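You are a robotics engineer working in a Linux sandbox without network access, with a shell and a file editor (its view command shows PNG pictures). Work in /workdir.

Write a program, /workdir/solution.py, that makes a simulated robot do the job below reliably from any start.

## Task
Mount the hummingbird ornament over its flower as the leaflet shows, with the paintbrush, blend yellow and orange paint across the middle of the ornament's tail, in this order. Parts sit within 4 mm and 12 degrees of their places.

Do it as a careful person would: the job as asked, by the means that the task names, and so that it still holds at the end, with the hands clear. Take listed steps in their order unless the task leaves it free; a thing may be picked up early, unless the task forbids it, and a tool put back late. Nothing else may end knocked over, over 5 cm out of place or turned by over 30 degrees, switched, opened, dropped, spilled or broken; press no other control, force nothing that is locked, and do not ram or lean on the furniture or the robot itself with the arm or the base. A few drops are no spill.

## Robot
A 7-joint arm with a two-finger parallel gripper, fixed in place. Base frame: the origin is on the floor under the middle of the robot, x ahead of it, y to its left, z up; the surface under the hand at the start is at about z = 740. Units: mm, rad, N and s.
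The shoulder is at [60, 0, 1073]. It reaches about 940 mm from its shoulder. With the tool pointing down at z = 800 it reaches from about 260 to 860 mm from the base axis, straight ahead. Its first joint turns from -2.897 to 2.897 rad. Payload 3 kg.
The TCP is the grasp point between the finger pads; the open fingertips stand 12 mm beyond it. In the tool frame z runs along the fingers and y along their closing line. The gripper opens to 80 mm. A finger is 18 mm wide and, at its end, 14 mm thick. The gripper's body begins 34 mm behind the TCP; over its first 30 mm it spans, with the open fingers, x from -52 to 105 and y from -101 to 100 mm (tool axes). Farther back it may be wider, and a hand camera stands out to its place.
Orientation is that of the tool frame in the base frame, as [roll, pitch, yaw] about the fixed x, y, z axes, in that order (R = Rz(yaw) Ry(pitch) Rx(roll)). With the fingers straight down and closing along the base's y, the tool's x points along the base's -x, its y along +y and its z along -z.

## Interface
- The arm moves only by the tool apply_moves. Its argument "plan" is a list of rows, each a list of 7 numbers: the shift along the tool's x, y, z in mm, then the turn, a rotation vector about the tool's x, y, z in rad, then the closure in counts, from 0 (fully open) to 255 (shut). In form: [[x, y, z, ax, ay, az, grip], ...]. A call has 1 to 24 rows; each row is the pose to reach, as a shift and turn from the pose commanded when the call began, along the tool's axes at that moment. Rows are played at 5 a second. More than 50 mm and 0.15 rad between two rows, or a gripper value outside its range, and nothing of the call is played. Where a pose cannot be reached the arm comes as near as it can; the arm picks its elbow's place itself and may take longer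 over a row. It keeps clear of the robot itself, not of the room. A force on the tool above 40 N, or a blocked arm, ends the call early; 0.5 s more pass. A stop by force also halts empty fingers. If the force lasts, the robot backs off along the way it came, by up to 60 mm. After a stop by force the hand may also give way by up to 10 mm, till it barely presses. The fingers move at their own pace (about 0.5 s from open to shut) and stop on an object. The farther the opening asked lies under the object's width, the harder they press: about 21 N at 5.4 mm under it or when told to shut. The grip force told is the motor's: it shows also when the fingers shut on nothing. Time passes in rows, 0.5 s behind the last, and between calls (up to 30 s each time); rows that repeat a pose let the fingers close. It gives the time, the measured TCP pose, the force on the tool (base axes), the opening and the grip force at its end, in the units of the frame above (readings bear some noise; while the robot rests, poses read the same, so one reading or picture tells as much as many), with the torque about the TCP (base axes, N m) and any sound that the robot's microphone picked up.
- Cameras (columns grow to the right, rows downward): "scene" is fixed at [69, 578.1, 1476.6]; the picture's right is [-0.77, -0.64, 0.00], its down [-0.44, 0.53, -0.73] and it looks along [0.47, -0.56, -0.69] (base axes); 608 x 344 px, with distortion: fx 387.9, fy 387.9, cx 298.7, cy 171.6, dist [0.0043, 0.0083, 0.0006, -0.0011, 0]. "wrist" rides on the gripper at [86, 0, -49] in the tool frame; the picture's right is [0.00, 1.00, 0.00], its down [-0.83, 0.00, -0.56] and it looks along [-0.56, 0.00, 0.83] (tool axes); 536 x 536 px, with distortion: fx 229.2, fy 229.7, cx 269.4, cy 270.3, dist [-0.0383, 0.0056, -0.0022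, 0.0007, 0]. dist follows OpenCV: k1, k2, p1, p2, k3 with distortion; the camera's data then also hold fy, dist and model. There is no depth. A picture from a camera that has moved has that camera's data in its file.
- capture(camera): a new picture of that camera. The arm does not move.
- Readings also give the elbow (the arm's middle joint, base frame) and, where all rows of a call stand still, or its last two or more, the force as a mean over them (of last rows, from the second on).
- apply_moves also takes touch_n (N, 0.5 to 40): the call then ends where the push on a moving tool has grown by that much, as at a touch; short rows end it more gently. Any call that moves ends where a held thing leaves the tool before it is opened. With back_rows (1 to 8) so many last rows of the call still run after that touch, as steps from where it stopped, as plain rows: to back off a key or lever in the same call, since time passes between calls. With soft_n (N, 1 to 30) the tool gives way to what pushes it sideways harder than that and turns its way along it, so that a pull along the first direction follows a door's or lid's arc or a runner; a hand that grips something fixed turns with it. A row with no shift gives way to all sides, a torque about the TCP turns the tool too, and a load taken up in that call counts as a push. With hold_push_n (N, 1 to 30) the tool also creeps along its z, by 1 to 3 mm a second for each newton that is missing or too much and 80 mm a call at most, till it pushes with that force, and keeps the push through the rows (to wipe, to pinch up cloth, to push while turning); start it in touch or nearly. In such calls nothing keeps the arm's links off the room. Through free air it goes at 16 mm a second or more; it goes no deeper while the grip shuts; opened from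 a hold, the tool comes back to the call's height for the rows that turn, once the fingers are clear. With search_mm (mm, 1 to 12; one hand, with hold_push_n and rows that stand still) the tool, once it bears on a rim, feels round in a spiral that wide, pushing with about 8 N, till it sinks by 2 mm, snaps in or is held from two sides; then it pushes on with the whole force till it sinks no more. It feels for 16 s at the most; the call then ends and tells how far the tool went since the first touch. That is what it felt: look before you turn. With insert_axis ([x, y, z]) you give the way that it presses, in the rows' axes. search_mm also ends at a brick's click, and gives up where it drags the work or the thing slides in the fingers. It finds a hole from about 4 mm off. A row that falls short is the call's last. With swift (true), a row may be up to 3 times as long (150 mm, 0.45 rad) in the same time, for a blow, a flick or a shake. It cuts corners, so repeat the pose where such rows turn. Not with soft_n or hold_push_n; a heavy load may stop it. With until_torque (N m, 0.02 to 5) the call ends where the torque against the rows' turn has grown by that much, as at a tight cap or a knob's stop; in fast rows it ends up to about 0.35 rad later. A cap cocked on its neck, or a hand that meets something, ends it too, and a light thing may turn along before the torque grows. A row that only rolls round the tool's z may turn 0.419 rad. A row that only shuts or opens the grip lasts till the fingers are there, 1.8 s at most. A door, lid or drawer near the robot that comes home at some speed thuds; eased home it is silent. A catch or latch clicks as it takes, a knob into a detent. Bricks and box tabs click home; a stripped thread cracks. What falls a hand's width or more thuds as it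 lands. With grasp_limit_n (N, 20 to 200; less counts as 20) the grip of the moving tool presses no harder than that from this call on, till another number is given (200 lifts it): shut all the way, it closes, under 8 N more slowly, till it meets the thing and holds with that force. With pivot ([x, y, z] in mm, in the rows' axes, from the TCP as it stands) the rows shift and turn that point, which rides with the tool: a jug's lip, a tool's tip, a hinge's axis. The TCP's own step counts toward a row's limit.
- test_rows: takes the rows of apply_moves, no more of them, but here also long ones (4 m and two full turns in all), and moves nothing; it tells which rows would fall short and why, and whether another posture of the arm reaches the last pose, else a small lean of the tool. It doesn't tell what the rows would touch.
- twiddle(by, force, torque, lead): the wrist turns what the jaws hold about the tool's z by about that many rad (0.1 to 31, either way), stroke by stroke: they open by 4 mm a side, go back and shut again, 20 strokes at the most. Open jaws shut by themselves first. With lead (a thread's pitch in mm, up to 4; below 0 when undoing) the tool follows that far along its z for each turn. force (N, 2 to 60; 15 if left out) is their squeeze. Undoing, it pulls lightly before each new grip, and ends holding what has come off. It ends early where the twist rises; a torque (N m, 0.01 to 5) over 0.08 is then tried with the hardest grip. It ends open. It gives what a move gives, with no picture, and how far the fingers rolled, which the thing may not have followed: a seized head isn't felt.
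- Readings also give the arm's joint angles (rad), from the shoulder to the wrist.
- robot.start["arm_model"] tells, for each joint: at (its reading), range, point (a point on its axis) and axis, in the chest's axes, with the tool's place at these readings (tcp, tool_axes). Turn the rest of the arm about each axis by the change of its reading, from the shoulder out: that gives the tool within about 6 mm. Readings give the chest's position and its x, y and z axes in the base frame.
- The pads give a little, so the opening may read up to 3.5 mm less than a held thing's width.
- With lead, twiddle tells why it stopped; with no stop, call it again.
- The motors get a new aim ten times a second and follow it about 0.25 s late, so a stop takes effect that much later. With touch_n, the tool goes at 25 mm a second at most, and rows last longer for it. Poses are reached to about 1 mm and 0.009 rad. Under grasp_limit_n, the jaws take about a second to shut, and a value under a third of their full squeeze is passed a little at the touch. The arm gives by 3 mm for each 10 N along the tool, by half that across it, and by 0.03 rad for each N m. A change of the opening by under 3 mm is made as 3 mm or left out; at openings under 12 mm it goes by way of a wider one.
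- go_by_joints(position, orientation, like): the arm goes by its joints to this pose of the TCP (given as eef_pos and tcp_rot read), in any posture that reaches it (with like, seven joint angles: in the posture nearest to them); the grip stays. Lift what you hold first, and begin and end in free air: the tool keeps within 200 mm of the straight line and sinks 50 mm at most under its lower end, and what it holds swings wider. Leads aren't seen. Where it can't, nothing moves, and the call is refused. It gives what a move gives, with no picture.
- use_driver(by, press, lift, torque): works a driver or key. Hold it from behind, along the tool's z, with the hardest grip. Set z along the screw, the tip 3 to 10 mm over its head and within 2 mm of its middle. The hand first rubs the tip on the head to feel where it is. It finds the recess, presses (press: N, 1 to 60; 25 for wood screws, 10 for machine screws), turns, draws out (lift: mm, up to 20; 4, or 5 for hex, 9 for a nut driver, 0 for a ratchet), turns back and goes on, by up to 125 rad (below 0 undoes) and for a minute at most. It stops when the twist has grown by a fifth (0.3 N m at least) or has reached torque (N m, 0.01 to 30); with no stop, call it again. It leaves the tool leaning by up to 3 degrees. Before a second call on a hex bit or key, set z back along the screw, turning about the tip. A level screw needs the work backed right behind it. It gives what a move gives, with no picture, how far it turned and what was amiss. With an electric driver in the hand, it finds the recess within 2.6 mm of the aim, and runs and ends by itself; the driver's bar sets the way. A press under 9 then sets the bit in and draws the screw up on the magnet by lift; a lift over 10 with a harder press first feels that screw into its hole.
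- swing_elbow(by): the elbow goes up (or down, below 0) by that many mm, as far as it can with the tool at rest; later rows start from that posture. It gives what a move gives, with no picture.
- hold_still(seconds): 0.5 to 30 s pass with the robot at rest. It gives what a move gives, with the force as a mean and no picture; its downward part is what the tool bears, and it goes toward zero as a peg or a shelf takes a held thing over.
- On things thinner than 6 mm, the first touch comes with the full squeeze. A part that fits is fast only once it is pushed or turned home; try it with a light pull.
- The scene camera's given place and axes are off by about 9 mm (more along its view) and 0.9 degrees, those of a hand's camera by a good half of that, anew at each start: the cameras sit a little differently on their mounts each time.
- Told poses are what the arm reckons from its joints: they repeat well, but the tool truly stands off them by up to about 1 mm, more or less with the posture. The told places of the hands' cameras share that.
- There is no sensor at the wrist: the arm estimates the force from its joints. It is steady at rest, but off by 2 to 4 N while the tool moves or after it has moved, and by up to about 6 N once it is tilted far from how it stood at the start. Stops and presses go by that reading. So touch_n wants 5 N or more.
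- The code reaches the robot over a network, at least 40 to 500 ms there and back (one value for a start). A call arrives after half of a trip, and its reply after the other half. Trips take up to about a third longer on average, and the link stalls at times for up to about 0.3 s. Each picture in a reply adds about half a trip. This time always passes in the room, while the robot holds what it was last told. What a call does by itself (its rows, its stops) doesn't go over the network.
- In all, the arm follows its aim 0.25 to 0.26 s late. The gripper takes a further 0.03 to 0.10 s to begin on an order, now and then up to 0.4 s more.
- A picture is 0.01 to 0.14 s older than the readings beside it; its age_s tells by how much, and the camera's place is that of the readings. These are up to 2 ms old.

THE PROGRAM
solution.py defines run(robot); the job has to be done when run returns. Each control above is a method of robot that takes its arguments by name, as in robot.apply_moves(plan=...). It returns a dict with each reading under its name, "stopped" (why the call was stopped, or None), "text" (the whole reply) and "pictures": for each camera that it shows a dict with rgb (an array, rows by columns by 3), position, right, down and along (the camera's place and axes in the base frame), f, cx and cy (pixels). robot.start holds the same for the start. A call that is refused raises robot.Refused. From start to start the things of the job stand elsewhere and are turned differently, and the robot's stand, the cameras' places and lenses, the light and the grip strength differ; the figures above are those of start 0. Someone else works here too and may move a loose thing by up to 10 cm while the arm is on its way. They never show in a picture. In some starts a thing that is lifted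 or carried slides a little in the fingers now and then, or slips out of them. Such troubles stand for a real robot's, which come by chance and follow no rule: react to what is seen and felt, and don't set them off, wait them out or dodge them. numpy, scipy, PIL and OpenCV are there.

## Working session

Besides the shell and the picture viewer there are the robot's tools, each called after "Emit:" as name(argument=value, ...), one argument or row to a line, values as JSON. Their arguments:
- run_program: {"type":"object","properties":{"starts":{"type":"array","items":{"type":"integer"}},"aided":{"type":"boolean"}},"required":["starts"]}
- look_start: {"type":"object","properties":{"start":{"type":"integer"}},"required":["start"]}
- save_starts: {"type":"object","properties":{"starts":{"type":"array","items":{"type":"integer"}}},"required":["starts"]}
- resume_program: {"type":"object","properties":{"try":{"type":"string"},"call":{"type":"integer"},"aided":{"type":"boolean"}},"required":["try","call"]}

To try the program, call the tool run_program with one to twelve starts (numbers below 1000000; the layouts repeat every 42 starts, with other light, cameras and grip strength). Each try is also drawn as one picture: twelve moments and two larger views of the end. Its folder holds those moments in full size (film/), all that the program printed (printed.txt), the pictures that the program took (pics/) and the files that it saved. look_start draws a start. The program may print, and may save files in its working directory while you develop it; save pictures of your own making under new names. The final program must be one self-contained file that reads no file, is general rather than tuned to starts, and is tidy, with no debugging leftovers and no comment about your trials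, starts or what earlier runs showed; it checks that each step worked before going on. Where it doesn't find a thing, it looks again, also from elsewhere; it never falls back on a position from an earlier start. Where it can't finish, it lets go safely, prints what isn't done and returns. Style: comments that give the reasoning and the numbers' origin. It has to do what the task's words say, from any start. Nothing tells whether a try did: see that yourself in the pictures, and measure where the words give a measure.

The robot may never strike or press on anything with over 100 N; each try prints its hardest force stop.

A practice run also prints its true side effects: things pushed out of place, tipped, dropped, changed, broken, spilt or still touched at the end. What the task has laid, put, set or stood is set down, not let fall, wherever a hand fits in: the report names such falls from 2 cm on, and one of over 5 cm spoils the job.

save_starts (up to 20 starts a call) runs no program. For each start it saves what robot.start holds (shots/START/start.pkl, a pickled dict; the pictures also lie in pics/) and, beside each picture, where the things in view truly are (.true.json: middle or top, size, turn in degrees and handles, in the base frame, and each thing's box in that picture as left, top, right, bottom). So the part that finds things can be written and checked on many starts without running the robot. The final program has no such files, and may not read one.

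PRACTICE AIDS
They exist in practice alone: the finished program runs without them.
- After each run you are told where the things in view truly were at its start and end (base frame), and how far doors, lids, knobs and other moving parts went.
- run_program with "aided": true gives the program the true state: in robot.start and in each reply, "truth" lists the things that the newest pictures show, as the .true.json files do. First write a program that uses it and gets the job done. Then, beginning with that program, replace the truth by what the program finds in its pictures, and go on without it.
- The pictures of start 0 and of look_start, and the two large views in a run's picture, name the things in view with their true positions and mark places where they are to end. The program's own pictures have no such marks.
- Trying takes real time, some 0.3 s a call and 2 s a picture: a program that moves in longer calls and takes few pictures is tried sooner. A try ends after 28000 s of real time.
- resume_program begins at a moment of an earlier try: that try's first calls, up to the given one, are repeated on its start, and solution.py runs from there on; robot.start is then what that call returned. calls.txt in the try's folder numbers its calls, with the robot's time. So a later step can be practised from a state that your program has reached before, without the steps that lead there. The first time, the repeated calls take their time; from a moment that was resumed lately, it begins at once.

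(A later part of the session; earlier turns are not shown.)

```bash
cd /workdir; cat src/10_geom.py src/20_room.py src/60_arm.py
```

```text
"""Mounts the hummingbird ornament over its flower and blends yellow and orange across its tail.

The leaflet's order is post, stem, two leaves, flower, bird; the painting follows. The hand camera
does all the measuring: it is calibrated on the plinth, and the things' poses come from fitting
their shapes to its pictures. Each step is checked by eye or by feel, and one that fails is taken
again from a new look.

Lengths are in mm, angles in rad, and a pose is a 4 x 4 matrix in the base frame.
"""

import collections
import contextlib
import functools
import itertools
import math
import operator

import cv2
import numpy as np
from scipy.spatial import ConvexHull, KDTree
from scipy.spatial.transform import Rotation

DEG = math.pi / 180
TABLE = 740.0       # the height of the table top, from the robot's description
X, Y, Z = np.eye(3)
# Options are tuples that begin with their cost; findings are pairs of a result and its quality.
by_cost, by_quality = operator.itemgetter(0), operator.itemgetter(1)


class Setback(Exception):
    """A step did not work out; the caller may look again and retry."""


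class Regrip(Setback):
    """The held thing has to be put down and taken anew."""


# ---------------------------------------------------------------------------------------------
# Geometry
# ---------------------------------------------------------------------------------------------

def unit(v):
    v = np.asarray(v, float)
    return v / np.maximum(np.linalg.norm(v, axis=-1, keepdims=True), 1e-12)


def pose(p=(0, 0, 0), rotation=None):
    T = np.eye(4)
    T[:3, 3] = p
    if rotation is not None:
        T[:3, :3] = rotation
    return T


def shift(x=0.0, y=0.0, z=0.0):
    return pose((x, y, z))


def turn(vector):
    return pose(rotation=cv2.Rodrigues(np.asarray(vector, float))[0])


def inverse(T):
    """Not by transposing, with which rounding errors would grow in poses that are often refined."""
    return np.linalg.inv(T)


def apply(T, points):
    return np.asarray(points, float) @ T[:3, :3].T + T[:3, 3]


def rotvec(T):
    return Rotation.from_matrix(T[:3, :3]).as_rotvec()


def difference(A, B):
    """Distance and angle between two poses."""
    return np.linalg.norm(A[:3, 3] - B[:3, 3]), np.linalg.norm(rotvec(inverse(A) @ B))


def between(A, B, share):
    T = A @ turn(share * rotvec(inverse(A) @ B))
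    T[:3, 3] = A[:3, 3] + share * (B[:3, 3] - A[:3, 3])
    return T


def line(A, B, step, turn_step=0.1):
    """Poses from A (left out) to B, at most a step apart."""
    distance, angle = difference(A, B)
    n = max(1, math.ceil(distance / step), math.ceil(angle / turn_step))
    return [between(A, B, k / n) for k in range(1, n + 1)]


def through(start, stops):
    """Poses from the start through stops (pose, step on the way there)."""
    return [T for A, (B, step) in zip([start] + [stop[0] for stop in stops], stops) for T in line(A, B, step)]


def heading(v):
    return math.atan2(v[1], v[0])


def angle_between(a, b):
    return math.atan2(np.linalg.norm(np.cross(a, b)), np.dot(a, b))


def wrap(angle):
    return (angle + math.pi) % (2 * math.pi) - math.pi


def frame(p, z_axis, y_axis):
    """The pose at p with this z axis and a y axis as near as possible to the given one."""
    z = unit(z_axis)
    x = unit(np.cross(y_axis, z))
    return pose(p, np.c_[x, np.cross(z, x), z])


def rolled(T, y_axis):
    """A pose turned about its x, till its y is as near as possible to the given axis."""
    return frame(T[:3, 3], T[:3, 0], y_axis) @ turn(-90 * DEG * Y)


# Fingers straight down, camera on the side of the base's -x.
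DOWN = pose(rotation=np.diag([-1.0, 1.0, -1.0]))


# ---------------------------------------------------------------------------------------------
# Kinematics. The link lengths are those of robot.start["arm_model"], turned back to zero
# readings. The third joint is held at zero, which is the elbow-up posture.
# ---------------------------------------------------------------------------------------------

SHOULDER = np.array([60.0, 0.0, 1073.0])
UPPER, FORE, ELBOW_OFFSET, WRIST_OFFSET, WRIST_TO_TCP = 316.0, 384.0, 82.5, 88.0, 207.0
# Inside the joints' ranges, and clear of the stretched elbow (0.467) and straight wrist (0).
JOINT_LOW = np.array([-2.6, -1.0, -1.0, 0.55, -2.4, 0.22, -3.55])
JOINT_HIGH = np.array([2.6, 1.65, 1.0, 3.1, 2.4, 3.0, 1.98])
# The real elbow ends at 3.04. To come nearer to its base than that allows, the arm swings the
# elbow aside by itself, which the limit above takes in. Bending past FOLDED is a last resort.
FOLDED = 2.92
# Work is planned within those limits; corrections and routes may pass them by this much.
JOINT_SLACK = np.array([0.1, 0.1, 0.1, 0.05, 0.1, 0.1, 0.08])


def forward(q):
    T = pose(SHOULDER) @ turn(q[0] * Z) @ turn(q[1] * Y) @ turn(q[2] * Z)
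    T = T @ shift(ELBOW_OFFSET, 0, UPPER) @ turn(q[3] * Y) @ shift(-ELBOW_OFFSET, 0, FORE)
    T = T @ turn(q[4] * Z) @ turn(q[5] * Y) @ shift(-WRIST_OFFSET, 0, WRIST_TO_TCP)
    return T @ turn(q[6] * Z)


def posture(T):
    """Joint angles, elbow and wrist centre for a tool pose; None if it is out of reach.

    The wrist centre stands off the tool's axis towards the forearm, and the forearm's
    direction follows from the wrist centre, so the two are iterated."""
    upper, fore = math.hypot(UPPER, ELBOW_OFFSET), math.hypot(FORE, ELBOW_OFFSET)
    upper_kink, fore_kink = math.atan2(ELBOW_OFFSET, UPPER), math.atan2(ELBOW_OFFSET, FORE)
    z = T[:3, 2]
    hub = T[:3, 3] - WRIST_TO_TCP * z - SHOULDER
    side = -unit(hub - (hub @ z) * z)
    for _ in range(20):
        wrist = hub + WRIST_OFFSET * side
        reach, q1 = np.linalg.norm(wrist), heading(wrist)
        cosine = (reach ** 2 - upper ** 2 - fore ** 2) / (2 * upper * fore)
        bend = math.acos(max(-1.0, min(1.0, cosine)))
        lean = (math.acos(wrist[2] / reach)
                - math.atan2(fore * math.sin(bend), upper + fore * math.cos(bend)))
        q2, q4 = lean - upper_kink, bend + upper_kink + fore_kink
        out = np.array([math.cos(q1), math.sin(q1), 0.0])
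        forearm = math.sin(q2 + q4) * out + math.cos(q2 + q4) * Z
        change = -unit(forearm - (forearm @ z) * z) - side
        if change @ change < 1e-8:
            break
        side = unit(side + 0.8 * change)
    else:
        return None
    across = np.array([-out[1], out[0], 0.0])
    q5 = math.atan2(z @ across, z @ (math.cos(q2 + q4) * out - math.sin(q2 + q4) * Z))
    q6 = math.acos(max(-1.0, min(1.0, forearm @ z)))
    middle = (JOINT_LOW[6] + JOINT_HIGH[6]) / 2
    q7 = middle + wrap(math.atan2(-side @ T[:3, 1], side @ T[:3, 0]) - middle)
    q = np.array([q1, q2, 0.0, q4, q5, q6, q7])
    if (q < JOINT_LOW - JOINT_SLACK).any() or (q > JOINT_HIGH + JOINT_SLACK).any():
        return None
    return q, SHOULDER + upper * (math.sin(lean) * out + math.cos(lean) * Z), SHOULDER + wrist


def strain(T):
    """Grows from zero as a pose nears a joint's end, the stretched elbow or a straight wrist."""
    found = posture(T)
    if found is None:
        return math.inf
    q = found[0]
    margin = np.minimum(q - JOINT_LOW, JOINT_HIGH - q)
    beyond = 10 * (margin < 0).any() + 3 * (q[3] > FOLDED)
    margin[3] = min(margin[3], FOLDED - q[3])
    return float(np.sum(np.maximum(0, 1 - margin / 0.35) ** 2) + 0.2 * max(0.0, abs(q[4]) - 0.8) + beyond)


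# ---------------------------------------------------------------------------------------------
# Keeping clear. Things are clouds of surface points, the hand is a set of boxes in the tool
# frame (low and high corner, from its outline in the scene camera), the arm a few capsules.
# ---------------------------------------------------------------------------------------------

HAND_BOXES = [[(-23, -102, -108), (23, 102, -34)],     # body
              [(-53, -17, -80), (-23, 17, -38)],       # block on its back
              [(23, -8, -95), (72, 8, -62)],           # camera stalk
              [(70, -15, -76), (106, 15, -44)],        # camera
              [(-46, -90, -150), (46, 100, -100)]]     # last link with its lug and cable
HAND_CAMERA, HAND_CAMERA_AXIS = (86, 0, -49), (-0.56, 0, 0.83)
CORNER_BITS = np.array([[i, j, k] for i in (0, 1) for j in (0, 1) for k in (0, 1)])


def finger_boxes(gap):
    boxes = []
    for low, high in [((-9, gap / 2, -8), (9, gap / 2 + 14, 12)),
                      ((-11, gap / 2 + 1, -34), (11, gap / 2 + 25, -8))]:
        boxes += [[low, high], [(low[0], -high[1], low[2]), (high[0], -low[1], high[2])]]
    return boxes


def box_distance(boxes, points):
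    """Least distance of the points from the boxes; below zero where one is inside."""
    if not len(points):
        return 100.0
    boxes = np.asarray(boxes, float)
    out = np.maximum(boxes[:, None, 0] - points, points - boxes[:, None, 1])
    return (np.linalg.norm(np.maximum(out, 0), axis=2) + np.minimum(out.max(2), 0)).min()


def height_of(boxes, T):
    """Height of the boxes' lowest corner over the table."""
    boxes = np.asarray(boxes, float)
    corners = boxes[:, :1] + CORNER_BITS * (boxes[:, 1:] - boxes[:, :1])
    return apply(T, corners)[..., 2].min() - TABLE


def capsule_distance(a, b, radius, points):
    distance = min(a[2], b[2]) - TABLE
    if len(points):
        share = np.clip((points - a) @ (b - a) / ((b - a) @ (b - a)), 0, 1)
        distance = min(distance, np.linalg.norm(points - a - share[:, None] * (b - a), axis=1).min())
    return distance - radius


def clearance(T, gap, points, load=None, table_under_fingers=True):
    """The least room around hand, arm and load; -inf where the pose is out of reach.

    load is the held thing's (shape, pose in the tool frame)."""
    found = posture(T)
    if found is None:
        return -math.inf
    _, elbow, wrist = found
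    local = apply(inverse(T), points)
    local = local[(np.abs(local - (25, 0, -30)) < (140, 150, 170)).all(1)]
    fingers = finger_boxes(gap)
    room = [box_distance(HAND_BOXES + fingers, local),
            height_of(HAND_BOXES + (fingers if table_under_fingers else []), T)]
    if load is not None:
        shape, grip = load
        room += [box_distance(shape.boxes, apply(inverse(grip), local)),
                 apply(T @ grip, shape.corners)[:, 2].min() - TABLE]
    hub = T[:3, 3] - WRIST_TO_TCP * T[:3, 2]
    # The forearm's shell passes the wrist on one side, up to 130 mm from its centre.
    aside = 72 * unit(np.cross(T[:3, 2], wrist - hub))
    high = points[points[:, 2] > min(hub[2], wrist[2]) - 170]
    for a, b, radius in [(hub + 60 * T[:3, 2], hub - 45 * T[:3, 2], 50),
                         (wrist - aside, wrist + aside, 58), (wrist, elbow, 70),
                         (wrist - aside, elbow, 55), (wrist + aside, elbow, 55)]:
        room.append(capsule_distance(a, b, radius, high))
    return min(room)


def joint_path(start, goal):
    """Tool poses along the straight way between two postures, a row's length apart."""
    poses, last = [], forward(start)
    for share in np.linspace(0, 1, 2 + int(40 * np.abs(goal - start).max())):
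        T = forward(start + share * (goal - start))
        distance, angle = difference(last, T)
        if distance > 24 or angle > 0.09:
            poses.append(T)
            last = T
    return poses + [forward(goal)]


def raised(T, rise):
    """The pose so much higher: straight up or, with the arm stretched, swung up at the shoulder."""
    if posture(shift(z=rise) @ T) is not None:
        return shift(z=rise) @ T
    axis = np.cross(T[:3, 3] - SHOULDER, Z)
    return pose(SHOULDER) @ turn(rise * axis / (axis @ axis)) @ pose(-SHOULDER) @ T


def way_out(T, room):
    """Poses from T to one nearby with the way up free. More than T itself is needed where the hand
    is under something, or has strayed past the limits planned with."""
    def headroom(P):
        return min(room(raised(P, rise)) for rise in range(0, 120, 12))

    least = min(room(T) - 2.5, 8)
    if headroom(T) >= least > -math.inf:
        return [T]
    steps = [Z, -T[:3, 2]] + [unit(apply(turn(k * 45 * DEG * Z), X) + up * Z)
                              for k in range(8) for up in (0, 0.7)]
    axes = [0 * Z] + [X, -X, Y, -Y, Z, -Z] * (posture(T) is None)
    for size in (8, 16, 30, 50):
        options = [pose(size * step) @ T @ turn(size / 200 * axis) for step in steps for axis in axes]
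        for P in sorted(options, key=room, reverse=True)[:12]:
            poses = line(T, P, 6, 0.05)
            if headroom(P) > 8 and min(map(room, poses)) >= least:
                return [T] + poses
    return [T]


def find_route(start, goal, room):
    """Poses that lead from start to goal with room(pose) to spare all the way; None if none do."""
    route = route_over(start, goal, room)
    if route is not None:
        return route
    first, last = way_out(start, room), way_out(goal, room)
    route = route_over(first[-1], last[-1], room) if len(first + last) > 2 else None
    return route and first[1:] + route + last[-2::-1]


def route_over(start, goal, room):
    """The way is up, across and down, as low as it may be. Where that is blocked, as by the
    leaflet, it goes by a pose drawn in towards the robot. The way up or down may be tight,
    if it has to be, and is then slower."""
    def ramp(T, height, wanted):
        top = raised(T, max(0.0, height - T[2, 3]))
        poses = line(T, top, 2 * wanted) if height > T[2, 3] else []
        least = min(room(T) - 2.5, wanted)
        return (top, poses) if room(top) >= 18 and all(room(P) >= least for P in poses) else (None, [])

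    for wanted, drawn_in in itertools.product((9.5, 3.5), (False, True)):
        for height in (0, 830, 870, 910, 950, 1000, 1060):
            (a, up), (b, down) = ramp(start, height, wanted), ramp(goal, height, wanted)
            if a is None or b is None:
                continue
            stops = [posture(a)[0], posture(b)[0]]
            if drawn_in:
                stops[1:1] = [np.array([q[0], 0, 0, 2.0, 0, 1.14, q[6]]) for q in stops]
            across = [T for p, q in zip(stops, stops[1:]) for T in joint_path(p, q)]
            if all(room(T) >= 18 for T in across):
                return up + across + down[-2::-1] + ([goal] if down else [])
    return None


# ---------------------------------------------------------------------------------------------
# The arm
# ---------------------------------------------------------------------------------------------

class Arm:
    """Moves are given as poses in the base frame and sent as rows from the measured pose."""

    def __init__(self, robot):
        self.robot = robot
        self.reading = robot.start
        self.closure = 0
        self.mount_samples = []
        self.mount = Mount(inverse(self.pose) @ told_camera(robot.start["pictures"]["wrist"]))

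    @property
    def pose(self):
        return pose(self.reading["eef_pos"], Rotation.from_euler("xyz", self.reading["tcp_rot"]).as_matrix())

    @property
    def gap(self):
        return float(self.reading["finger_gap"])

    @property
    def force(self):
        return np.array(self.reading["contact_force"], float)

    def play(self, poses, origin=None, **options):
        """Plays the poses, one a row. False if a touch, a force or the arm's reach ended it.

        origin is the present pose where a picture has told it better than the readings do."""
        for first in range(0, len(poses), 24):
            here = inverse(self.pose if origin is None else origin if first == 0 else poses[first - 1])
            rows = [[*map(float, (here @ T)[:3, 3]), *map(float, rotvec(here @ T)), self.closure]
                    for T in poses[first:first + 24]]
            self.reading = self.robot.apply_moves(plan=rows, **options)
            if self.reading["stopped"] or "out of reach" in self.reading["text"]:
                return False
        return True

    def slide(self, goal, step=20.0, origin=None, **options):
        return self.play(line(self.pose if origin is None else origin, goal, step), origin, **options)

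    def set_gap(self, gap, **options):
        self.closure = int(round(255 * (1 - min(max(gap, 0), 80) / 80)))
        self.play([self.pose], **options)

    def wait(self):
        self.reading = self.robot.hold_still(seconds=1.0)

    def go(self, goal, room):
        route = find_route(self.pose, goal, room)
        if route is None:
            raise Setback("no free way for the arm")
        if not self.play(route):
            raise Setback("the arm was stopped on its way")
        self.keep_elbow_up(room)

    def keep_elbow_up(self, room):
        """The arm's own choice of elbow drifts; bring it back to the posture planned with. Going
        by the joints is exact, but the tool strays on the way; a swing leaves it at rest."""
        found = posture(self.pose)
        if found is None or found[0][3] > FOLDED or math.dist(found[1], self.reading["elbow"]) < 70:
            return
        joints, rise = found[0], found[1][2] - self.reading["elbow"][2]
        with contextlib.suppress(self.robot.Refused):
            if all(room(T) > 12 for T in joint_path(np.array(self.reading["joint angles"]), joints)):
                self.reading = self.robot.go_by_joints(
                    position=self.reading["eef_pos"], orientation=self.reading["tcp_rot"],
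                    like=joints.tolist())
            elif rise > 10:
                self.reading = self.robot.swing_elbow(by=float(rise))

    def look(self):
        picture = self.robot.capture(camera="wrist")["pictures"]["wrist"]
        if not self.mount.calibrated:
            # eef_pos is noisy by some tenths of a mm, so the told mount is averaged.
            self.mount_samples.append(inverse(self.pose) @ told_camera(picture))
            samples = np.array(self.mount_samples)
            self.mount.told = pose(samples[:, :3, 3].mean(0),
                                   Rotation.from_matrix(samples[:, :3, :3]).mean().as_matrix())
        return View(picture, self.mount, self.gap)

    def aimed_at(self, target, distance, azimuth, tilt):
        """The tool pose whose camera sees the target along a line tilted towards the azimuth."""
        T = turn(azimuth * Z) @ turn((math.acos(self.mount.told[2, 2]) - tilt) * Y) @ DOWN
        T[:3, 3] = np.asarray(target) - apply(T @ self.mount.told, (0, 0, distance))
        return T
```

```bash
cd /workdir; cat src/70_scene.py src/72_grasps.py
```

```text
# ---------------------------------------------------------------------------------------------
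# Where things are
# ---------------------------------------------------------------------------------------------

# In the order in which they are looked for: what is found no longer misleads the later ones.
SHAPES = {"leaflet": LEAFLET, "plinth": PLINTH, "block": BLOCK, "post": POST, "dish": DISH,
          "rest": REST, "brush": BRUSH, "flower": FLOWER, "lower leaf": LEAF, "upper leaf": LEAF,
          "stem": STEM, "bird": BIRD}
ALWAYS_FLAT = ("leaflet", "plinth", "block", "dish", "rest")
GOOD = 0.62         # quality: a true pose scores 0.7 to 1, a false one under 0.55


def upright(T):
    return T[2, 2] > math.cos(6 * DEG)


class Scene:
    def __init__(self, fixed_camera):
        self.poses = {}
        self.mounted = []       # the parts that ride on the plinth
        self.fallen = {}        # for things not seen since they fell: points where they may stand
        self.table = None
        self.fixtures = balls((*fixed_camera, 70))

    def known(self, *but):
        return [(SHAPES[name], T) for name, T in self.poses.items() if name not in but]

    def cloud(self, *but):
        unseen = [points for name, points in self.fallen.items() if name not in self.poses]
        return np.vstack([self.fixtures] + unseen + [apply(T, shape.cloud) for shape, T in self.known(*but)])

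    def middle(self, name):
        return apply(self.poses[name], SHAPES[name].middle)

    def note(self, name, T):
        if name == "brush":
            # It is round, so the roll about its length is chosen with its y level.
            T = rolled(T, np.cross(Z, T[:3, 0]))
            T[2, 3] = max(T[2, 3], TABLE + 4.4)     # a fit may put it lower than it can lie
        if name == "plinth" and self.mounted:
            # With its holes filled it looks the same both ways round; nobody turns it that far.
            if T[:3, 0] @ self.poses[name][:3, 0] < 0:
                T = T @ turn(math.pi * Z)
            for part in self.mounted:
                self.poses[part] = T @ inverse(self.poses[name]) @ self.poses[part]
        self.poses[name] = T

    def on_table(self, points, margin=10):
        return (points[:, :2] @ self.table.equations[:, :2].T + self.table.equations[:, 2]).max(1) < -margin

    def ground(self, place):
        """The height of what a thing at this place would lie on."""
        tops = [T[2, 3] + SHAPES[name].corners[:, 2].max() for name, T in self.poses.items()
                if name in ("plinth", "block")
                and (np.abs(apply(inverse(T), place))[:2] < SHAPES[name].corners.max(0)[:2]).all()]
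        return max(tops, default=TABLE)

    def seek(self, name, views, centre=SHOULDER, reach=1150):
        """Searches the views for a thing within reach of a centre; returns pose and quality."""
        shape, evidence = SHAPES[name], Evidence(views, self.known(name))
        height = TABLE + (60 if name == "leaflet" else min(shape.middle[2], 15) + 3)
        places = blobs(evidence, shape, centre, reach, height, self.on_table, 6 if name == "leaflet" else 4)
        # Height and tilt only show in several views of a calibrated camera.
        solid = len(views) > 1 and views[0].mount.calibrated
        if name == "brush":
            # It lies on the table, or up to 9 mm higher and 7 degrees askew on dish or rest.
            found = search(evidence, shape, places, shift(z=TABLE + 9), FLAT + 0.3 * solid * (FREE - FLAT))
            if solid and found[1] < 0.75:       # once it has fallen, it may lean on anything
                return max(found, search(evidence, shape, places, shift(z=TABLE + 20)), key=by_quality)
            return found
        found = [search(evidence, shape, places, self.poses.get(name, shift(z=TABLE)), FLAT)]
        places = [place + (self.ground(place) - TABLE) * Z for place in places[:2]]
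        if solid and name not in ALWAYS_FLAT:
            found += [search(evidence, shape, [place], shift(z=place[2] - height) @ rest, FLAT)
                      for place in places for rest in rests_of(shape)]
        T, quality = max(found, key=by_quality)
        # The bird rests on whichever tips meet the table, and a fallen part may lean on something.
        if (name == "bird" and len(views) > 1) or (solid and name not in ALWAYS_FLAT and quality < 0.82):
            other, other_quality = search(evidence, shape, places)
            if other_quality > quality + 0.04:
                T, quality = other, other_quality
        # It may even have been caught by the parts on the plinth.
        if solid and name not in ALWAYS_FLAT and quality < 0.75 and self.mounted:
            places = [place for z in TABLE + np.array([45, 75, 105])
                      for place in blobs(evidence, shape, self.middle("plinth"), 100, z, self.on_table, 1)]
            other, other_quality = search(evidence, shape, places)
            if other_quality > quality + 0.04:
                T, quality = other, other_quality
        return T, quality

    def chart(self, views):
        """Finds all things in the overview pictures, well enough to keep clear of them. What they
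        bear out of the chart so far stays, as does the ornament, which is known from close by."""
        self.table = table_outline(Evidence(views))
        ornament = self.mounted + ["plinth"] * bool(self.mounted)
        earlier = {name: (T, 1.0) if name in ornament else
                   settle(Evidence(views, self.known(name)), SHAPES[name], T, FLAT)
                   for name, T in self.poses.items()}
        self.poses = {name: T for name, (T, quality) in earlier.items() if quality > GOOD + 0.1}
        for name in SHAPES:
            if name not in self.poses:
                T, quality = max(self.seek(name, views), earlier.get(name, (None, 0.0)), key=by_quality)
                # Until the camera is calibrated, the edges of several views do not quite meet.
                if quality > GOOD - 0.15:
                    self.note(name, T)
                elif name in ALWAYS_FLAT and name in earlier:       # too large to be gone
                    self.note(name, earlier[name][0])
            if name == "block" and name in self.poses and not self.mounted:
                self.stock_block(Evidence(views))

    def stock_block(self, evidence):
        """The block is the same both ways round, but for the post and the stem in it."""
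        slots = {"post": POST_IN_BLOCK, "stem": STEM_IN_BLOCK}
        ways = [self.poses["block"] @ turn(angle * Z) for angle in (0, math.pi)]
        T = max(ways, key=lambda T: sum(evidence.agreement(SHAPES[n], T @ slots[n]) for n in slots))
        self.poses["block"] = T
        errors = [pose(step) for step in grid(*[range(-8, 9, 4)] * 2, 0)]       # of the block's pose
        for name, slot in slots.items():
            if evidence.agreement(SHAPES[name], errors @ T @ slot).max() > 0.25:
                self.poses.setdefault(name, T @ slot)

    def add_wall(self):
        """Takes the table's edge behind the leaflet for a wall."""
        back = self.poses["leaflet"][:3, 1]
        corners = cv2.boxPoints(cv2.minAreaRect(self.table.points[self.table.vertices].astype(np.float32)))
        k = np.argmax((corners + np.roll(corners, -1, 0)) @ back[:2])
        edge = np.linspace(corners[k], corners[(k + 1) % 4], 70)
        wall = [np.c_[edge, np.full(len(edge), z)] for z in np.arange(TABLE, 1300, 25)]
        self.fixtures = np.vstack([self.fixtures] + wall)

    def watch(self, view, hiding=()):
        """Follows things that someone has moved: those that this view shows to be gone."""
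        evidence = Evidence([view])
        for name, T in list(self.poses.items()):
            shape = SHAPES[name]
            points = apply(T, shape.patches[0][1])
            if name in self.mounted + ["leaflet"] or np.linalg.norm(points[0] - view.camera[:3, 3]) > 450:
                continue
            visible = in_sight(view, points, self.known(name) + list(hiding))
            if visible.mean() > 0.6 and evidence.at(shape.colour, points[visible]).mean() < 0.5:
                found, quality = self.seek(name, [view], self.middle(name), 130)
                # One view tells no height, so a small shift is better left to a closer look.
                if quality > GOOD + 0.1 and math.dist(apply(found, shape.middle), self.middle(name)) > 18:
                    self.note(name, found)


# ---------------------------------------------------------------------------------------------
# How each part may be held, and where it goes
# ---------------------------------------------------------------------------------------------

# tool: the tool's pose in the part's frame, once the fingers are shut.
Grasp = collections.namedtuple("Grasp", "tool width opening cost skew", defaults=[0.0])
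MOVING_ONLY = 3.0   # grasps of this cost are not firm enough for mounting
APPROACH = 45.0     # the hand comes in, and leaves, along its fingers over this length
EMPTY = 1.2         # the opening reads less than this on nothing; a wing is 3 mm thick
GRIP_FORCE = 25.0   # more than the jaws give; asking for a limit makes them close gently


def entry(grasp):
    """The tool's pose in the part's frame before the fingers shut."""
    return grasp.tool @ shift(z=3) @ turn(grasp.skew * X) @ shift(z=-3)


def grasps_at(shape, centre, closing, width, cost=0.0, depths=(0, 4), depth_cost=0.04):
    """All ways to pinch a shape at one spot: from all round the closing line, with the camera
    on either side, and with the spot some depths out from the TCP towards the fingertips."""
    found = []
    opening = max(width + 12, 18)
    fingers = finger_boxes(opening) + finger_boxes(width + 6)
    start = np.cross(closing, X if abs(unit(closing)[0]) < 0.7 else Y)
    for side, roll, depth in itertools.product((1, -1), range(0, 360, 10), depths):
        tool = frame(centre, start, side * np.asarray(closing)) @ turn(roll * DEG * Y) @ shift(z=-depth)
        points = apply(inverse(tool), shape.cloud)
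        room = box_distance(fingers, points)
        if (box_distance(HAND_BOXES, points) > 3 and room > 0.5
                and all(box_distance(fingers[:4], points + back * Z) > 1 for back in (12, 24, 36))):
            extra = depth_cost * (depth - depths[0]) + 0.2 * max(0, 1.5 - room)
            found.append(Grasp(tool, width, opening, cost + extra))
    return found


def bird_grasps():
    """Best is a wing near its root, where it is broad and a push on the peg has little lever, and
    so that no finger hides the peg from the camera. Head, tail and peg serve to move the bird,
    where it lies so that no wing can be had."""
    def normal(plate):
        return np.linalg.svd(plate - plate.mean(0))[2][2]

    tail = np.array(TAIL)[:, :3]
    found = (grasps_at(BIRD, (20, 0, 31), Y, 19, MOVING_ONLY, (3, 6))
             + grasps_at(BIRD, tail.mean(0), normal(tail), 3, MOVING_ONLY, (2, 7))
             + grasps_at(BIRD, tail.mean(0), Y, 21, MOVING_ONLY + 0.5, (2, 7))
             + [g for d in (X, Y) for g in grasps_at(BIRD, 7 * Z, d, 5, MOVING_ONLY, (4, 8))])
    for wing, out in itertools.product(np.array([RIGHT_WING, LEFT_WING])[..., :3], (0.35, 0.55)):
        spot = (1 - out) * wing[[1, 6]].mean(0) + out * wing[[3, 4, 5]].mean(0)
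        for grasp in grasps_at(BIRD, spot, normal(wing), 3, (out - 0.35) / 2, (0, 4, 9)):
            sight = np.linspace(HAND_CAMERA, inverse(grasp.tool)[:3, 3], 50)
            found.append(grasp._replace(cost=grasp.cost + (box_distance(finger_boxes(3), sight) < 2)))
    return found


def brush_grasps():
    """For painting it is held near its middle, with the bristles in the camera's view. Only the
    handle's line of contact with the pads keeps it from pivoting, so that should be long.
    Leaning away from the camera, it needs less tilt of the hand, and has room to pivot."""
    found, along = [], np.linspace(-15, 15, 61)[:, None] * X
    for x, lean, depth, side in itertools.product((10, 22, -2, -14, 34, 46, 56, 64, -30, -46, -62, -76),
                                                  (0, 10, 15, 20, 30, -15, -30), range(3, 13), (math.pi, 0)):
        tool = shift(x) @ turn((math.pi - lean * DEG) * Y) @ turn(side * Z) @ shift(z=-depth)
        contact = apply(inverse(tool), along + x * X)
        length = 0.5 * np.sum((np.abs(contact[:, 0]) < 9) & (contact[:, 2] < 11))
        off_view = angle_between(apply(inverse(tool), BRUSH_TIP) - HAND_CAMERA, HAND_CAMERA_AXIS)
        firm = side and lean >= 0 and -14 <= x <= 22 and length > 8 and off_view < 42 * DEG
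        if firm or (depth in (4, 7, 9, 10, 11) and lean % 15 == 0):
            width = np.interp(x, (-89, 10, 52), (5, 10, 8.4))
            cost = abs(x - 10) / 80 + (19 - length) / 20 + 0.04 * depth + abs(lean - 25) / 35
            cost += 0 if firm else MOVING_ONLY
            found += [Grasp(turn(roll * DEG * X) @ tool, width, width + 9, cost + abs(roll) / 25)
                      for roll in (0, -6, 6, -12, 12)]
    return found


@functools.cache
def grasps_of(shape):
    """Post and stem are held as low as leaves their top in the camera's view. The greater depths
    are for parts that lie on the table. The widths are the openings read when holding each part."""
    level = [np.array([math.cos(a), math.sin(a), 0]) for a in np.arange(8) * math.pi / 8]
    if shape is POST:
        return [g for d in (X, Y) for z, cost in [(68, 0), (78, 0.2)]
                for g in grasps_at(shape, z * Z, d, 14, cost, (0, 7, 10, 13))]
    if shape is STEM:
        return [g for d in (X, Y) for z, cost in [(46, 0), (56, 0.2), (22, 0), (12, 0.2)]
                for g in grasps_at(shape, z * Z, d, 8, cost, (0, 9.5, 13, 17))]
    if shape is LEAF:
        # Along the leaf, one finger stands over the blade, which then cannot droop. A leaf on its
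        # edge is taken by the faces with the hole.
        return (grasps_at(shape, 8 * Z, Y, 16, 0.1, (5.5, 7.5, 9.5, 12), 0.15)
                + grasps_at(shape, 9 * Z, X, 16, 0, (8, 9.5, 11), 0.15)
                + grasps_at(shape, 5 * Z, Y, 16, MOVING_ONLY, (7, 10, 13))
                + grasps_at(shape, 6.5 * Z, Z, 13, MOVING_ONLY, (7, 10, 13)))
    if shape is FLOWER:
        return ([g for d in level[1::2] for g in grasps_at(shape, 27 * Z, d, 42, 0, (0, 3, 6))]
                + [g for d in level for g in grasps_at(shape, 6 * Z, d, 20, 0.5, (6, 9))])
    return bird_grasps() if shape is BIRD else brush_grasps()


@functools.cache
def makeshift_grasps_of(shape):
    """Grasps for tight places: on the flower's rim wherever its petals point, and on wing or tail
    coming in askew, so that the closing fingers turn the bird straight."""
    if shape is FLOWER:
        return [g for a in np.arange(0, 180, 7.5) * DEG
                for g in grasps_at(shape, 27 * Z, (math.cos(a), math.sin(a), 0), 44, MOVING_ONLY, (3, 9))]
    found = []
    for grasp, angle in itertools.product(grasps_of(shape), (-24, -12, 12, 24)):
        if grasp.width == 3:
            skewed = grasp._replace(opening=24, skew=angle * DEG,
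                                    cost=MOVING_ONLY + grasp.cost + abs(angle) / 20)
            points, hand = apply(inverse(entry(skewed)), shape.cloud), HAND_BOXES + finger_boxes(24)
            if all(box_distance(hand, points + back * Z) > 1 for back in (0, 15, 30)):
                found.append(skewed)
    return found


def fits_over_table(T, grasp):
    return T[2, 2] < 0.1 and height_of(HAND_BOXES, T) > 4 and height_of(finger_boxes(grasp.opening), T) > 0.7


def pose_cost(T, grasp, points, margin=2.0):
    """The cost of gripping or letting go at this tool pose; inf if the hand cannot."""
    if not fits_over_table(T, grasp) or posture(shift(z=60) @ T) is None:
        return math.inf
    least, worst = math.inf, 0.0
    for back in (0, 15, 30, APPROACH):
        there = T @ shift(z=-back)
        room = clearance(there, grasp.opening, points, table_under_fingers=False)
        if room < margin + 2 * (back == APPROACH):
            return math.inf
        least, worst = min(least, room), max(worst, strain(there))
    if clearance(shift(z=35) @ T, grasp.width, points) < min(margin, 1):    # it is lifted or lowered so far
        return math.inf
    return worst + 0.5 * angle_between(T[:3, 2], -Z) ** 2 + 0.06 * max(0.0, 7 - least)


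# holder: what it goes into or onto. place: its seat in the holder's frame, as the leaflet shows.
# travel: how far it slides from the first contact to the seat. turns: what leaves it the same.
Seat = collections.namedtuple("Seat", "holder place travel turns")
HOLE_DEPTH, FLOWER_SOCKET, POST_SOCKET = 16.0, 12.0, 17.5
QUARTERS = [turn(k * 90 * DEG * Z) for k in range(4)]
SEATS = {
    "post": Seat("plinth", shift(*POST_HOLE, PLINTH_TOP - HOLE_DEPTH), HOLE_DEPTH, QUARTERS),
    "stem": Seat("plinth", shift(*STEM_HOLE, PLINTH_TOP - HOLE_DEPTH), HOLE_DEPTH,
                 QUARTERS + [T @ end_over_end(STEM_LENGTH) for T in QUARTERS]),
    "lower leaf": Seat("stem", shift(z=HOLE_DEPTH), STEM_LENGTH - HOLE_DEPTH, [np.eye(4)]),
    "upper leaf": Seat("stem", shift(z=HOLE_DEPTH + LEAF_HEIGHT) @ turn(-90 * DEG * Z),
                       STEM_LENGTH - HOLE_DEPTH - LEAF_HEIGHT, [np.eye(4)]),
    "flower": Seat("stem", shift(z=STEM_LENGTH - FLOWER_SOCKET), FLOWER_SOCKET,
                   [turn(k * 45 * DEG * Z) for k in range(8)]),
    "bird": Seat("post", shift(z=POST_LENGTH - POST_SOCKET), POST_SOCKET, [np.eye(4)]),
}
```

```bash
cd /workdir; cat src/75_job.py
```

```text
# ---------------------------------------------------------------------------------------------
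# Looking for things
# ---------------------------------------------------------------------------------------------

class Finder:
    def __init__(self, robot):
        self.arm = Arm(robot)
        fixed = told_camera(robot.start["pictures"]["scene"])
        self.scene = Scene(fixed[:3, 3])
        # The hand may start beside the table, but the fixed camera is aimed at the work.
        self.work_azimuth = heading(apply(fixed, (TABLE - fixed[2, 3]) / fixed[2, 2] * Z) - SHOULDER)
        self.survey_offsets = itertools.cycle(np.array([0, 10, -5, 5, -10]) * DEG)
        self.held = self.grasp = self.grip = None       # grip: the held thing's pose in the tool frame
        self.lost_at = {}
        # What has failed is remembered, so that the next attempt differs.
        self.failed_reaches = []    # tool poses in the base frame
        self.failed_holds = collections.defaultdict(list)       # by thing: tool poses in its frame
        self.searches, self.moves = collections.Counter(), collections.Counter()
        self.setbacks = 0           # of the present step

    def room(self):
        points, gap = self.scene.cloud(), self.arm.gap
        load = (SHAPES[self.held], self.grip) if self.held else None
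        return lambda T: clearance(T, gap, points, load)

    def go(self, T):
        self.arm.go(T, self.room())

    def load(self, view):
        return [(SHAPES[self.held], view.tool @ self.grip)] if self.held else []

    def look(self):
        view = self.arm.look()
        if view.mount.calibrated:
            self.scene.watch(view, self.load(view))
        return view

    def look_aside(self, view):
        """Blanks the held thing out of a view that is to be searched for others."""
        for shape, T in self.load(view):
            view.unhidden()[cv2.dilate(view.silhouette(shape.pieces, T), np.ones((9, 9), np.uint8)) > 0] = 0
        return view

    def look_at(self, target, distance=170, tilt=10, side=0, drawback=lambda eye: 0.0):
        """A picture from as near to the given distance and angles (degrees) as the arm gets.
        drawback gives a further cost for the camera's place."""
        outward, options = heading(target - SHOULDER), []
        side += (0, 20, -20, 40, -40)[self.setbacks // 2 % 5]
        for a, t, extra in itertools.product(range(-180, 180, 15), range(0, 80, 10), (0, 40, 90, 160)):
            T = self.arm.aimed_at(target, distance + extra, outward + a * DEG, t * DEG)
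            options.append((abs(wrap((a - side) * DEG)) + abs(t - tilt) / 40 + extra / 80 + strain(T)
                            + drawback((T @ self.arm.mount.told)[:3, 3]), T))
        room = self.room()
        for _, T in sorted(options, key=by_cost):
            if strain(T) < 10 and room(T) > 22 and find_route(self.arm.pose, T, room):
                self.go(T)
                return self.look_aside(self.look())
        raise Setback("no place to look from")

    def overview(self):
        """Pictures of the whole table from high above all things, each time from other places."""
        offset = next(self.survey_offsets)
        azimuth = self.work_azimuth + offset
        first = apply(shift(SHOULDER[0], 0, TABLE) @ turn(azimuth * Z), 470 * X)
        self.go(self.arm.aimed_at(first, 480, azimuth, 10 * DEG))
        views, visited = [self.look_aside(self.arm.look())], [first]
        while True:
            targets = [target for target in survey_targets(Evidence(views), offset)
                       if np.linalg.norm(visited - target[0], axis=1).min() > 60]
            if not targets:
                return views
            place, azimuth, tilt = min(targets, key=lambda t: np.linalg.norm(t[0] - visited[-1]))
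            visited.append(place)
            T = self.arm.aimed_at(place, 420, azimuth, tilt)
            if self.room()(T) > 30:
                self.go(T)
                views.append(self.look_aside(self.arm.look()))

    def get_bearings(self):
        """Charts the table, calibrates the hand camera on the plinth, and charts it again."""
        scene, views = self.scene, self.overview()
        scene.chart(views)
        for name in ("leaflet", "plinth"):
            if name not in scene.poses:
                raise Setback(f"the {name} is not to be seen")
        scene.add_wall()
        close = [self.look_at(scene.middle("plinth") + 10 * Z, *angles) for angles in [
            (220, 20, -60), (150, 10, -90), (150, 45, 0), (150, 10, 90), (160, 40, 60)]]
        T = scene.poses["plinth"]
        wide = [view for view in views
                if sample(view.unhidden(), view.project(apply(T, PLINTH.corners))).min() > 0.9]
        error, T, support = calibrate(wide + close, PLINTH, T)
        if support < 0.7:
            raise Setback("the hand camera could not be calibrated")
        self.arm.mount.error, self.arm.mount.calibrated = error, True
        scene.chart(views + close)
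        scene.note("plinth", T)

    def find(self, name):
        """Gets a thing's pose from close pictures: at its last place, then all over the table."""
        near = self.scene.middle(name) if name in self.scene.poses else self.lost_at.pop(name, None)
        for _ in range(3):
            if near is not None and self.find_near(name, near):
                return
            views = self.overview()
            if self.held is None:
                self.scene.chart(views)     # a thing that is not where the chart has it misleads
            T, quality = self.scene.seek(name, views)
            near = apply(T, SHAPES[name].middle) if quality > GOOD - 0.15 else None
        raise Setback(f"the {name} is not to be found")

    def find_near(self, name, near):
        """Height and tilt have to be triangulated, so up to three pictures are taken from well
        apart. A repeated search looks from other sides."""
        scene, shape, views, length = self.scene, SHAPES[name], [], np.zeros(3)
        offset = (0, 25, -25, 50, -50)[self.searches[name] % 5]
        self.searches[name] += 1

        def too_close(eye):
            """From 1 where the eye adds nothing, to 0 where it adds 35 degrees of parallax."""
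            sights = np.array([view.camera[:3, 3] for view in views] + [eye]) - near
            sights -= np.outer(sights @ length, length)
            return max(0.0, 1 - max(angle_between(sights[-1], sight) for sight in sights) / (35 * DEG))

        for tilt, side in [(15, 0), (40, 60), (40, -60)]:
            views.append(self.look_at(near, 175, tilt, side + offset, lambda eye: 5 * too_close(eye)))
            T, quality = self.refit(name, views)
            # A leaf on its back looks much like one the right way up, so both are tried.
            if quality < 0.8 or shape is LEAF:
                T, quality = max((T, quality), scene.seek(name, views, near, 200), key=by_quality)
            if quality > GOOD:
                near = apply(T, shape.middle)
                length = T[:3, 0] * (shape is BRUSH)    # a step along the brush shows nothing new
                measured = name in ALWAYS_FLAT or too_close(views[-1].camera[:3, 3]) < 0.3
                if len(views) == 3 or (quality > 0.8 and measured):
                    scene.note(name, T)
                    if shape is POST:
                        self.orient_post(views)
                    return True
        return False

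    def orient_post(self, views):
        """The post's outline is the same both ways round. So one of its ends is looked at: the
        socket in its top is darker than the wood round it by a factor of 1.8 or more."""
        T = self.scene.poses["post"]
        unseen = unit(T[:3, 3] - SHOULDER) - Z      # an end that faces this way is the harder to see
        ends = sorted([T, T @ end_over_end(POST_LENGTH)], key=lambda E: E[:3, 2] @ unseen)
        for k in range(5):
            for view, (E, other) in itertools.product(views, (ends, ends[::-1])):
                inside = apply(E, border(1.5, 1.5, POST_LENGTH))
                around = apply(E, border(4.8, 4.8, POST_LENGTH))
                if (unit(view.camera[:3, 3] - inside[0]) @ E[:3, 2] > 0.55
                        and in_sight(view, inside, self.scene.known("post")).all()):
                    hole, wood = (sample(chroma(view)[2].copy(), view.project(p)) for p in (inside, around))
                    has_socket = np.median(wood) - np.percentile(hole, 20) > math.log(1.4)
                    self.scene.poses["post"] = E if has_socket else other
                    return
            E = ends[k % 2]
            side = wrap(heading(-E[:3, 2]) - heading(E[:3, 3] - SHOULDER)) / DEG
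            tilt = min(angle_between(E[:3, 2], Z) / DEG, 55 + 5 * k)
            views = [self.look_at(apply(E, POST_LENGTH * Z), 150, tilt, side)]
        raise Setback("the ends of the post cannot be seen")

    def refit(self, name, views):
        """Refines a known pose; one view cannot tell height and tilt, so it leaves them. So do
        several if the thing stands upright, unless they show that it is otherwise."""
        T = self.scene.poses.get(name)
        if T is None:
            return None, 0.0
        evidence = Evidence(views, self.scene.known(name))
        slid = settle(evidence, SHAPES[name], T, FLAT, views)
        if len(views) == 1 or name in ALWAYS_FLAT:
            return slid
        free = settle(evidence, SHAPES[name], T, FREE, views)
        stands = name not in ("bird", "brush") and upright(T) and slid[1] > free[1] - 0.04
        return slid if stands else free


# ---------------------------------------------------------------------------------------------
# Taking and putting down. A use is a function that gives the cost of a grasp for the step that
# follows the taking; inf where that grasp will not do.
# ---------------------------------------------------------------------------------------------

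class Handler(Finder):
    def fetch(self, name, use):
        """Takes a thing in a way that suits the use. Where it lies so that no such grasp is to be
        had, it is first put down nearer, or nearer to upright."""
        for _ in range(5):
            self.find(name)
            options = self.grasp_options(name)
            best, choice = 10, None
            for cost, grasp in options:
                cost += 0.8 * max(0, self.failures_with(name, grasp) - 1)       # one may be chance
                if cost < best and (total := cost + use(grasp)) < best and self.way_to(name, grasp):
                    best, choice = total, grasp
            if choice is not None:
                return self.take(name, choice)
            if self.moves[name] > 12:       # moving it about has not helped
                break
            if options:
                self.move(name, options, use)
            else:
                self.make_room(name)
        raise Setback(f"the {name} cannot be held as it has to be")

    def grasp_options(self, name, *ignored):
        """The grasps that can be had of a thing as it lies, (cost, grasp), the cheapest first."""
        T, shape, points = self.scene.poses[name], SHAPES[name], self.scene.cloud(name, *ignored)
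        options = [(grasp.cost + pose_cost(T @ entry(grasp), grasp, points), grasp)
                   for grasp in grasps_of(shape) + makeshift_grasps_of(shape)]
        return sorted(((cost + self.distrust(T @ entry(grasp)), grasp)
                       for cost, grasp in options if cost < math.inf), key=by_cost)

    def way_to(self, name, grasp):
        """The route to where a grasp begins, or None."""
        points = self.scene.cloud()
        return find_route(self.arm.pose, self.scene.poses[name] @ entry(grasp) @ shift(z=-APPROACH),
                          lambda T: clearance(T, grasp.opening, points))

    def distrust(self, T):
        """A cost for reaching in much as before, where that has failed."""
        gaps = [difference(T, failed) for failed in self.failed_reaches]
        return 0.4 * sum(distance < 10 and angle < 20 * DEG for distance, angle in gaps)

    def failures_with(self, name, grasp):
        """How often the use of a thing has failed when it was held much like this."""
        gaps = [difference(grasp.tool, failed) for failed in self.failed_holds[name]]
        return sum(distance < 12 and angle < 25 * DEG for distance, angle in gaps)

    def reconsider_hold(self, trouble, use):
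        """Lays the thing aside if the hold on it is spoilt, or fails not for the first time."""
        if self.held is not None and self.arm.gap >= EMPTY:
            self.failed_holds[self.held].append(self.grasp.tool)
            if isinstance(trouble, Regrip) or self.failures_with(self.held, self.grasp) > 1:
                self.lay_aside(use)

    def move(self, name, options, use):
        grasp, T = self.plan_resting(name, options, use)
        self.take(name, grasp)
        self.put_down(T)

    def make_room(self, name):
        """Moves away another of the loose parts, if that is what keeps the hand from a thing."""
        for other in SEATS:
            loose = other in self.scene.poses and other not in self.scene.mounted
            if loose and other != name and self.grasp_options(name, other):
                self.find(other)
                return self.move(other, self.grasp_options(other), lambda grasp: 0.0)
        raise Setback(f"the hand cannot get at the {name}")

    def free_places(self, name, count=3):
        """Clear places on the table where the arm is nimble, the nearest to the plinth first."""
        scene = self.scene
        places = grid(range(-700, 701, 25), range(-700, 701, 25), TABLE)
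        radius = np.linalg.norm((places - SHOULDER)[:, :2], axis=1)
        keep = (np.abs(radius - 520) < 140) & scene.on_table(places, 110) & (np.abs(np.arctan2(
            places[:, 1], places[:, 0])) < 110 * DEG)
        places, radius = places[keep], radius[keep]
        room = KDTree(scene.cloud(name)[:, :2]).query(places[:, :2])[0] - SHAPES[name].radius
        costs = (np.linalg.norm(places - scene.poses["plinth"][:3, 3], axis=1) / 5 + np.abs(radius - 520) / 3
                 - np.minimum(room, 110) + 1000 * (room < 20))
        chosen = []
        for _ in range(count):
            chosen.append(places[costs.argmin()])
            costs[np.linalg.norm(places - chosen[-1], axis=1) < 100] = math.inf
        return chosen

    def plan_resting(self, name, options, use):
        """Picks one of the options (cost, grasp), and a pose on the table to put the thing in.
        Best is one from which it can be taken for the use; else it should end nearer upright."""
        shape, points, places = SHAPES[name], self.scene.cloud(name), self.free_places(name)
        useful = ([grasp for grasp in grasps_of(shape) if grasp.cost < 1 and use(grasp) < 10]
                  or [grasp for grasp in grasps_of(shape) if grasp.cost >= 1 and use(grasp) < 10])
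        # Only upright does a thing surely stay as it is put; the flower may rest on any petal.
        plans, insistence = [], 1 + 5 * (self.moves[name] + (shape is FLOWER))
        self.moves[name] += 1
        for stance in stances_of(shape):
            holds = list(itertools.islice((option for option in options
                                           if fits_over_table(stance.pose @ option[1].tool, option[1])), 12))
            if holds:
                onward = [grasp for grasp in useful if fits_over_table(stance.rest @ grasp.tool, grasp)]
                lean = 1 - stance.rest[2, 2]
                cost = 0.3 * stance.fall + (min(insistence * lean, 5.5) if onward else 6 + 10 * lean)
                foreseen = onward[::1 + len(onward) // 12] if stance.fall < 0.1 else []
                plans.append((cost, stance.pose, holds, foreseen))
        best, choice = math.inf, None
        for least, start, holds, onward in sorted(plans, key=by_cost):
            for place, yaw in itertools.product(places, YAWS[::3]):
                if least + holds[0][0] + 0.8 >= best:
                    break
                T = shift(*place[:2]) @ yaw @ start
                cost, grasp = min(((least + cost + pose_cost(T @ grasp.tool, grasp, points), grasp)
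                                   for cost, grasp in holds), key=by_cost)
                if onward and cost < best:
                    cost += min([5] + [pose_cost(T @ other.tool, other, points) for other in onward])
                if cost < best:
                    best, choice = cost, (grasp, T)
        if choice is None:
            raise Setback(f"no way to move the {name}")
        return choice

    def take(self, name, grasp):
        self.close_on(name, grasp)
        self.lift(20)

    def close_on(self, name, grasp):
        arm, scene = self.arm, self.scene
        planned = scene.poses[name]
        self.failed_reaches.append(planned @ entry(grasp))
        arm.set_gap(grasp.opening)
        self.go(planned @ entry(grasp) @ shift(z=-APPROACH))
        view = self.look()
        T, quality = self.refit(name, [view])
        distance, angle = difference(T, planned)
        if quality < GOOD - 0.1 or distance > 8 or angle > 12 * DEG:
            raise Setback(f"the {name} is not where it was")
        scene.note(name, T)
        goal = scene.poses[name] @ entry(grasp)
        way = through(view.tool, [(goal @ shift(z=-30), 8), (goal @ shift(z=-4), 3), (goal, 1)])
        arm.play(way, view.tool, touch_n=8)
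        if difference(arm.pose, goal)[0] > 3:
            arm.slide(arm.pose @ shift(z=-30))
            raise Setback(f"the fingers met something on their way to the {name}")
        # Closing centres the part between the pads and lines it up with them; the rest of the
        # arm's error stays in the grip.
        error = inverse(goal) @ arm.look().tool
        arm.set_gap(0, grasp_limit_n=GRIP_FORCE)
        self.grip = inverse(grasp.tool @ shift(error[0, 3], 0, error[2, 3]) @ turn(rotvec(error)[1] * Y))
        self.held, self.grasp = name, grasp
        del scene.poses[name]
        scene.fallen.pop(name, None)
        if not max(grasp.width - 5, EMPTY) < arm.gap < grasp.width + 3.5:
            self.let_go()
            raise Setback(f"the fingers did not close on the {name}")
        self.failed_reaches.clear()

    def lift(self, guided):
        """Straight up: slowly over the length that a seat may guide it, then till it is clear."""
        start, room = self.arm.pose, self.room()
        top = next((h for h in range(guided + 20, 100, 10) if room(shift(z=h) @ start) > 10), guided + 20)
        if not self.arm.play(through(start, [(shift(z=guided) @ start, 3), (shift(z=top) @ start, 8)])):
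            raise Setback(f"the {self.held} did not come up")

    def check_grip(self, view):
        """Sees how the held thing sits in the fingers now."""
        if self.arm.gap < EMPTY:
            raise Setback(f"the {self.held} has slipped out")
        kind = {"brush": HeldBrush, "post": HeldRod, "stem": HeldRod}.get(self.held, HeldPart)
        grip, quality = kind(view, SHAPES[self.held], self.grip, self.scene.known()).fit()
        if quality < kind.least_quality:
            raise Regrip(f"the {self.held} is not as it should be in the fingers")
        self.grip = grip

    def put_down(self, T):
        """Lowers the held thing into a pose till it touches, and lets go."""
        arm = self.arm
        self.go(shift(z=30) @ T @ inverse(self.grip))
        view = self.look()
        try:
            self.check_grip(view)
        except Regrip:
            pass        # however it sits, the touch ends the way down
        goal = T @ inverse(self.grip)
        if height_of(HAND_BOXES, goal) < 2:
            goal = shift(z=-30) @ view.tool
        # The way ends 3 mm low, or where the fingertips would meet the table.
        low = shift(z=-min(3.0, height_of(finger_boxes(self.grasp.opening), goal) - 0.5)) @ goal
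        arm.play(through(view.tool, [(shift(z=12) @ low, 4), (low, 1)]), view.tool, touch_n=5.5)
        self.let_go()

    def lay_aside(self, use):
        name = self.held
        self.put_down(self.plan_resting(name, [(0.0, self.present_grasp())], use)[1])

    def present_grasp(self):
        return self.grasp._replace(tool=inverse(self.grip))

    def let_go(self):
        """Opens the fingers and draws the hand back along them."""
        arm = self.arm
        self.scene.note(self.held, arm.pose @ self.grip)
        self.held = None
        arm.set_gap(self.grasp.opening)
        start = arm.pose
        arm.play(through(start, [(start @ shift(z=-20), 4), (start @ shift(z=-APPROACH), 9)]), touch_n=12)

    def take_stock(self):
        """After a setback: if the fingers are empty, the thing lies somewhere below them."""
        self.arm.wait()
        if self.held and self.arm.gap < EMPTY:
            self.lost_at[self.held] = np.r_[(self.arm.pose @ self.grip)[:2, 3], TABLE]
            # It may have landed upright, even on the plinth, and some way along the hand's path.
            top = min(PLINTH_TOP + POST_LENGTH, height_of(HAND_BOXES + finger_boxes(0), self.arm.pose) - 3)
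            column = rings(*itertools.product(np.linspace(0, top, 8), (0, 12, 24, 36)), sides=16)
            self.scene.fallen[self.held] = column + self.lost_at[self.held]
            self.held = None
        room, here = self.room(), self.arm.pose
        if room(here) < 18:     # routes need that much; the better way out is up or back along the fingers
            self.arm.slide(max([raised(here, 25), here @ shift(z=-25)], key=room), 4, touch_n=10)
```

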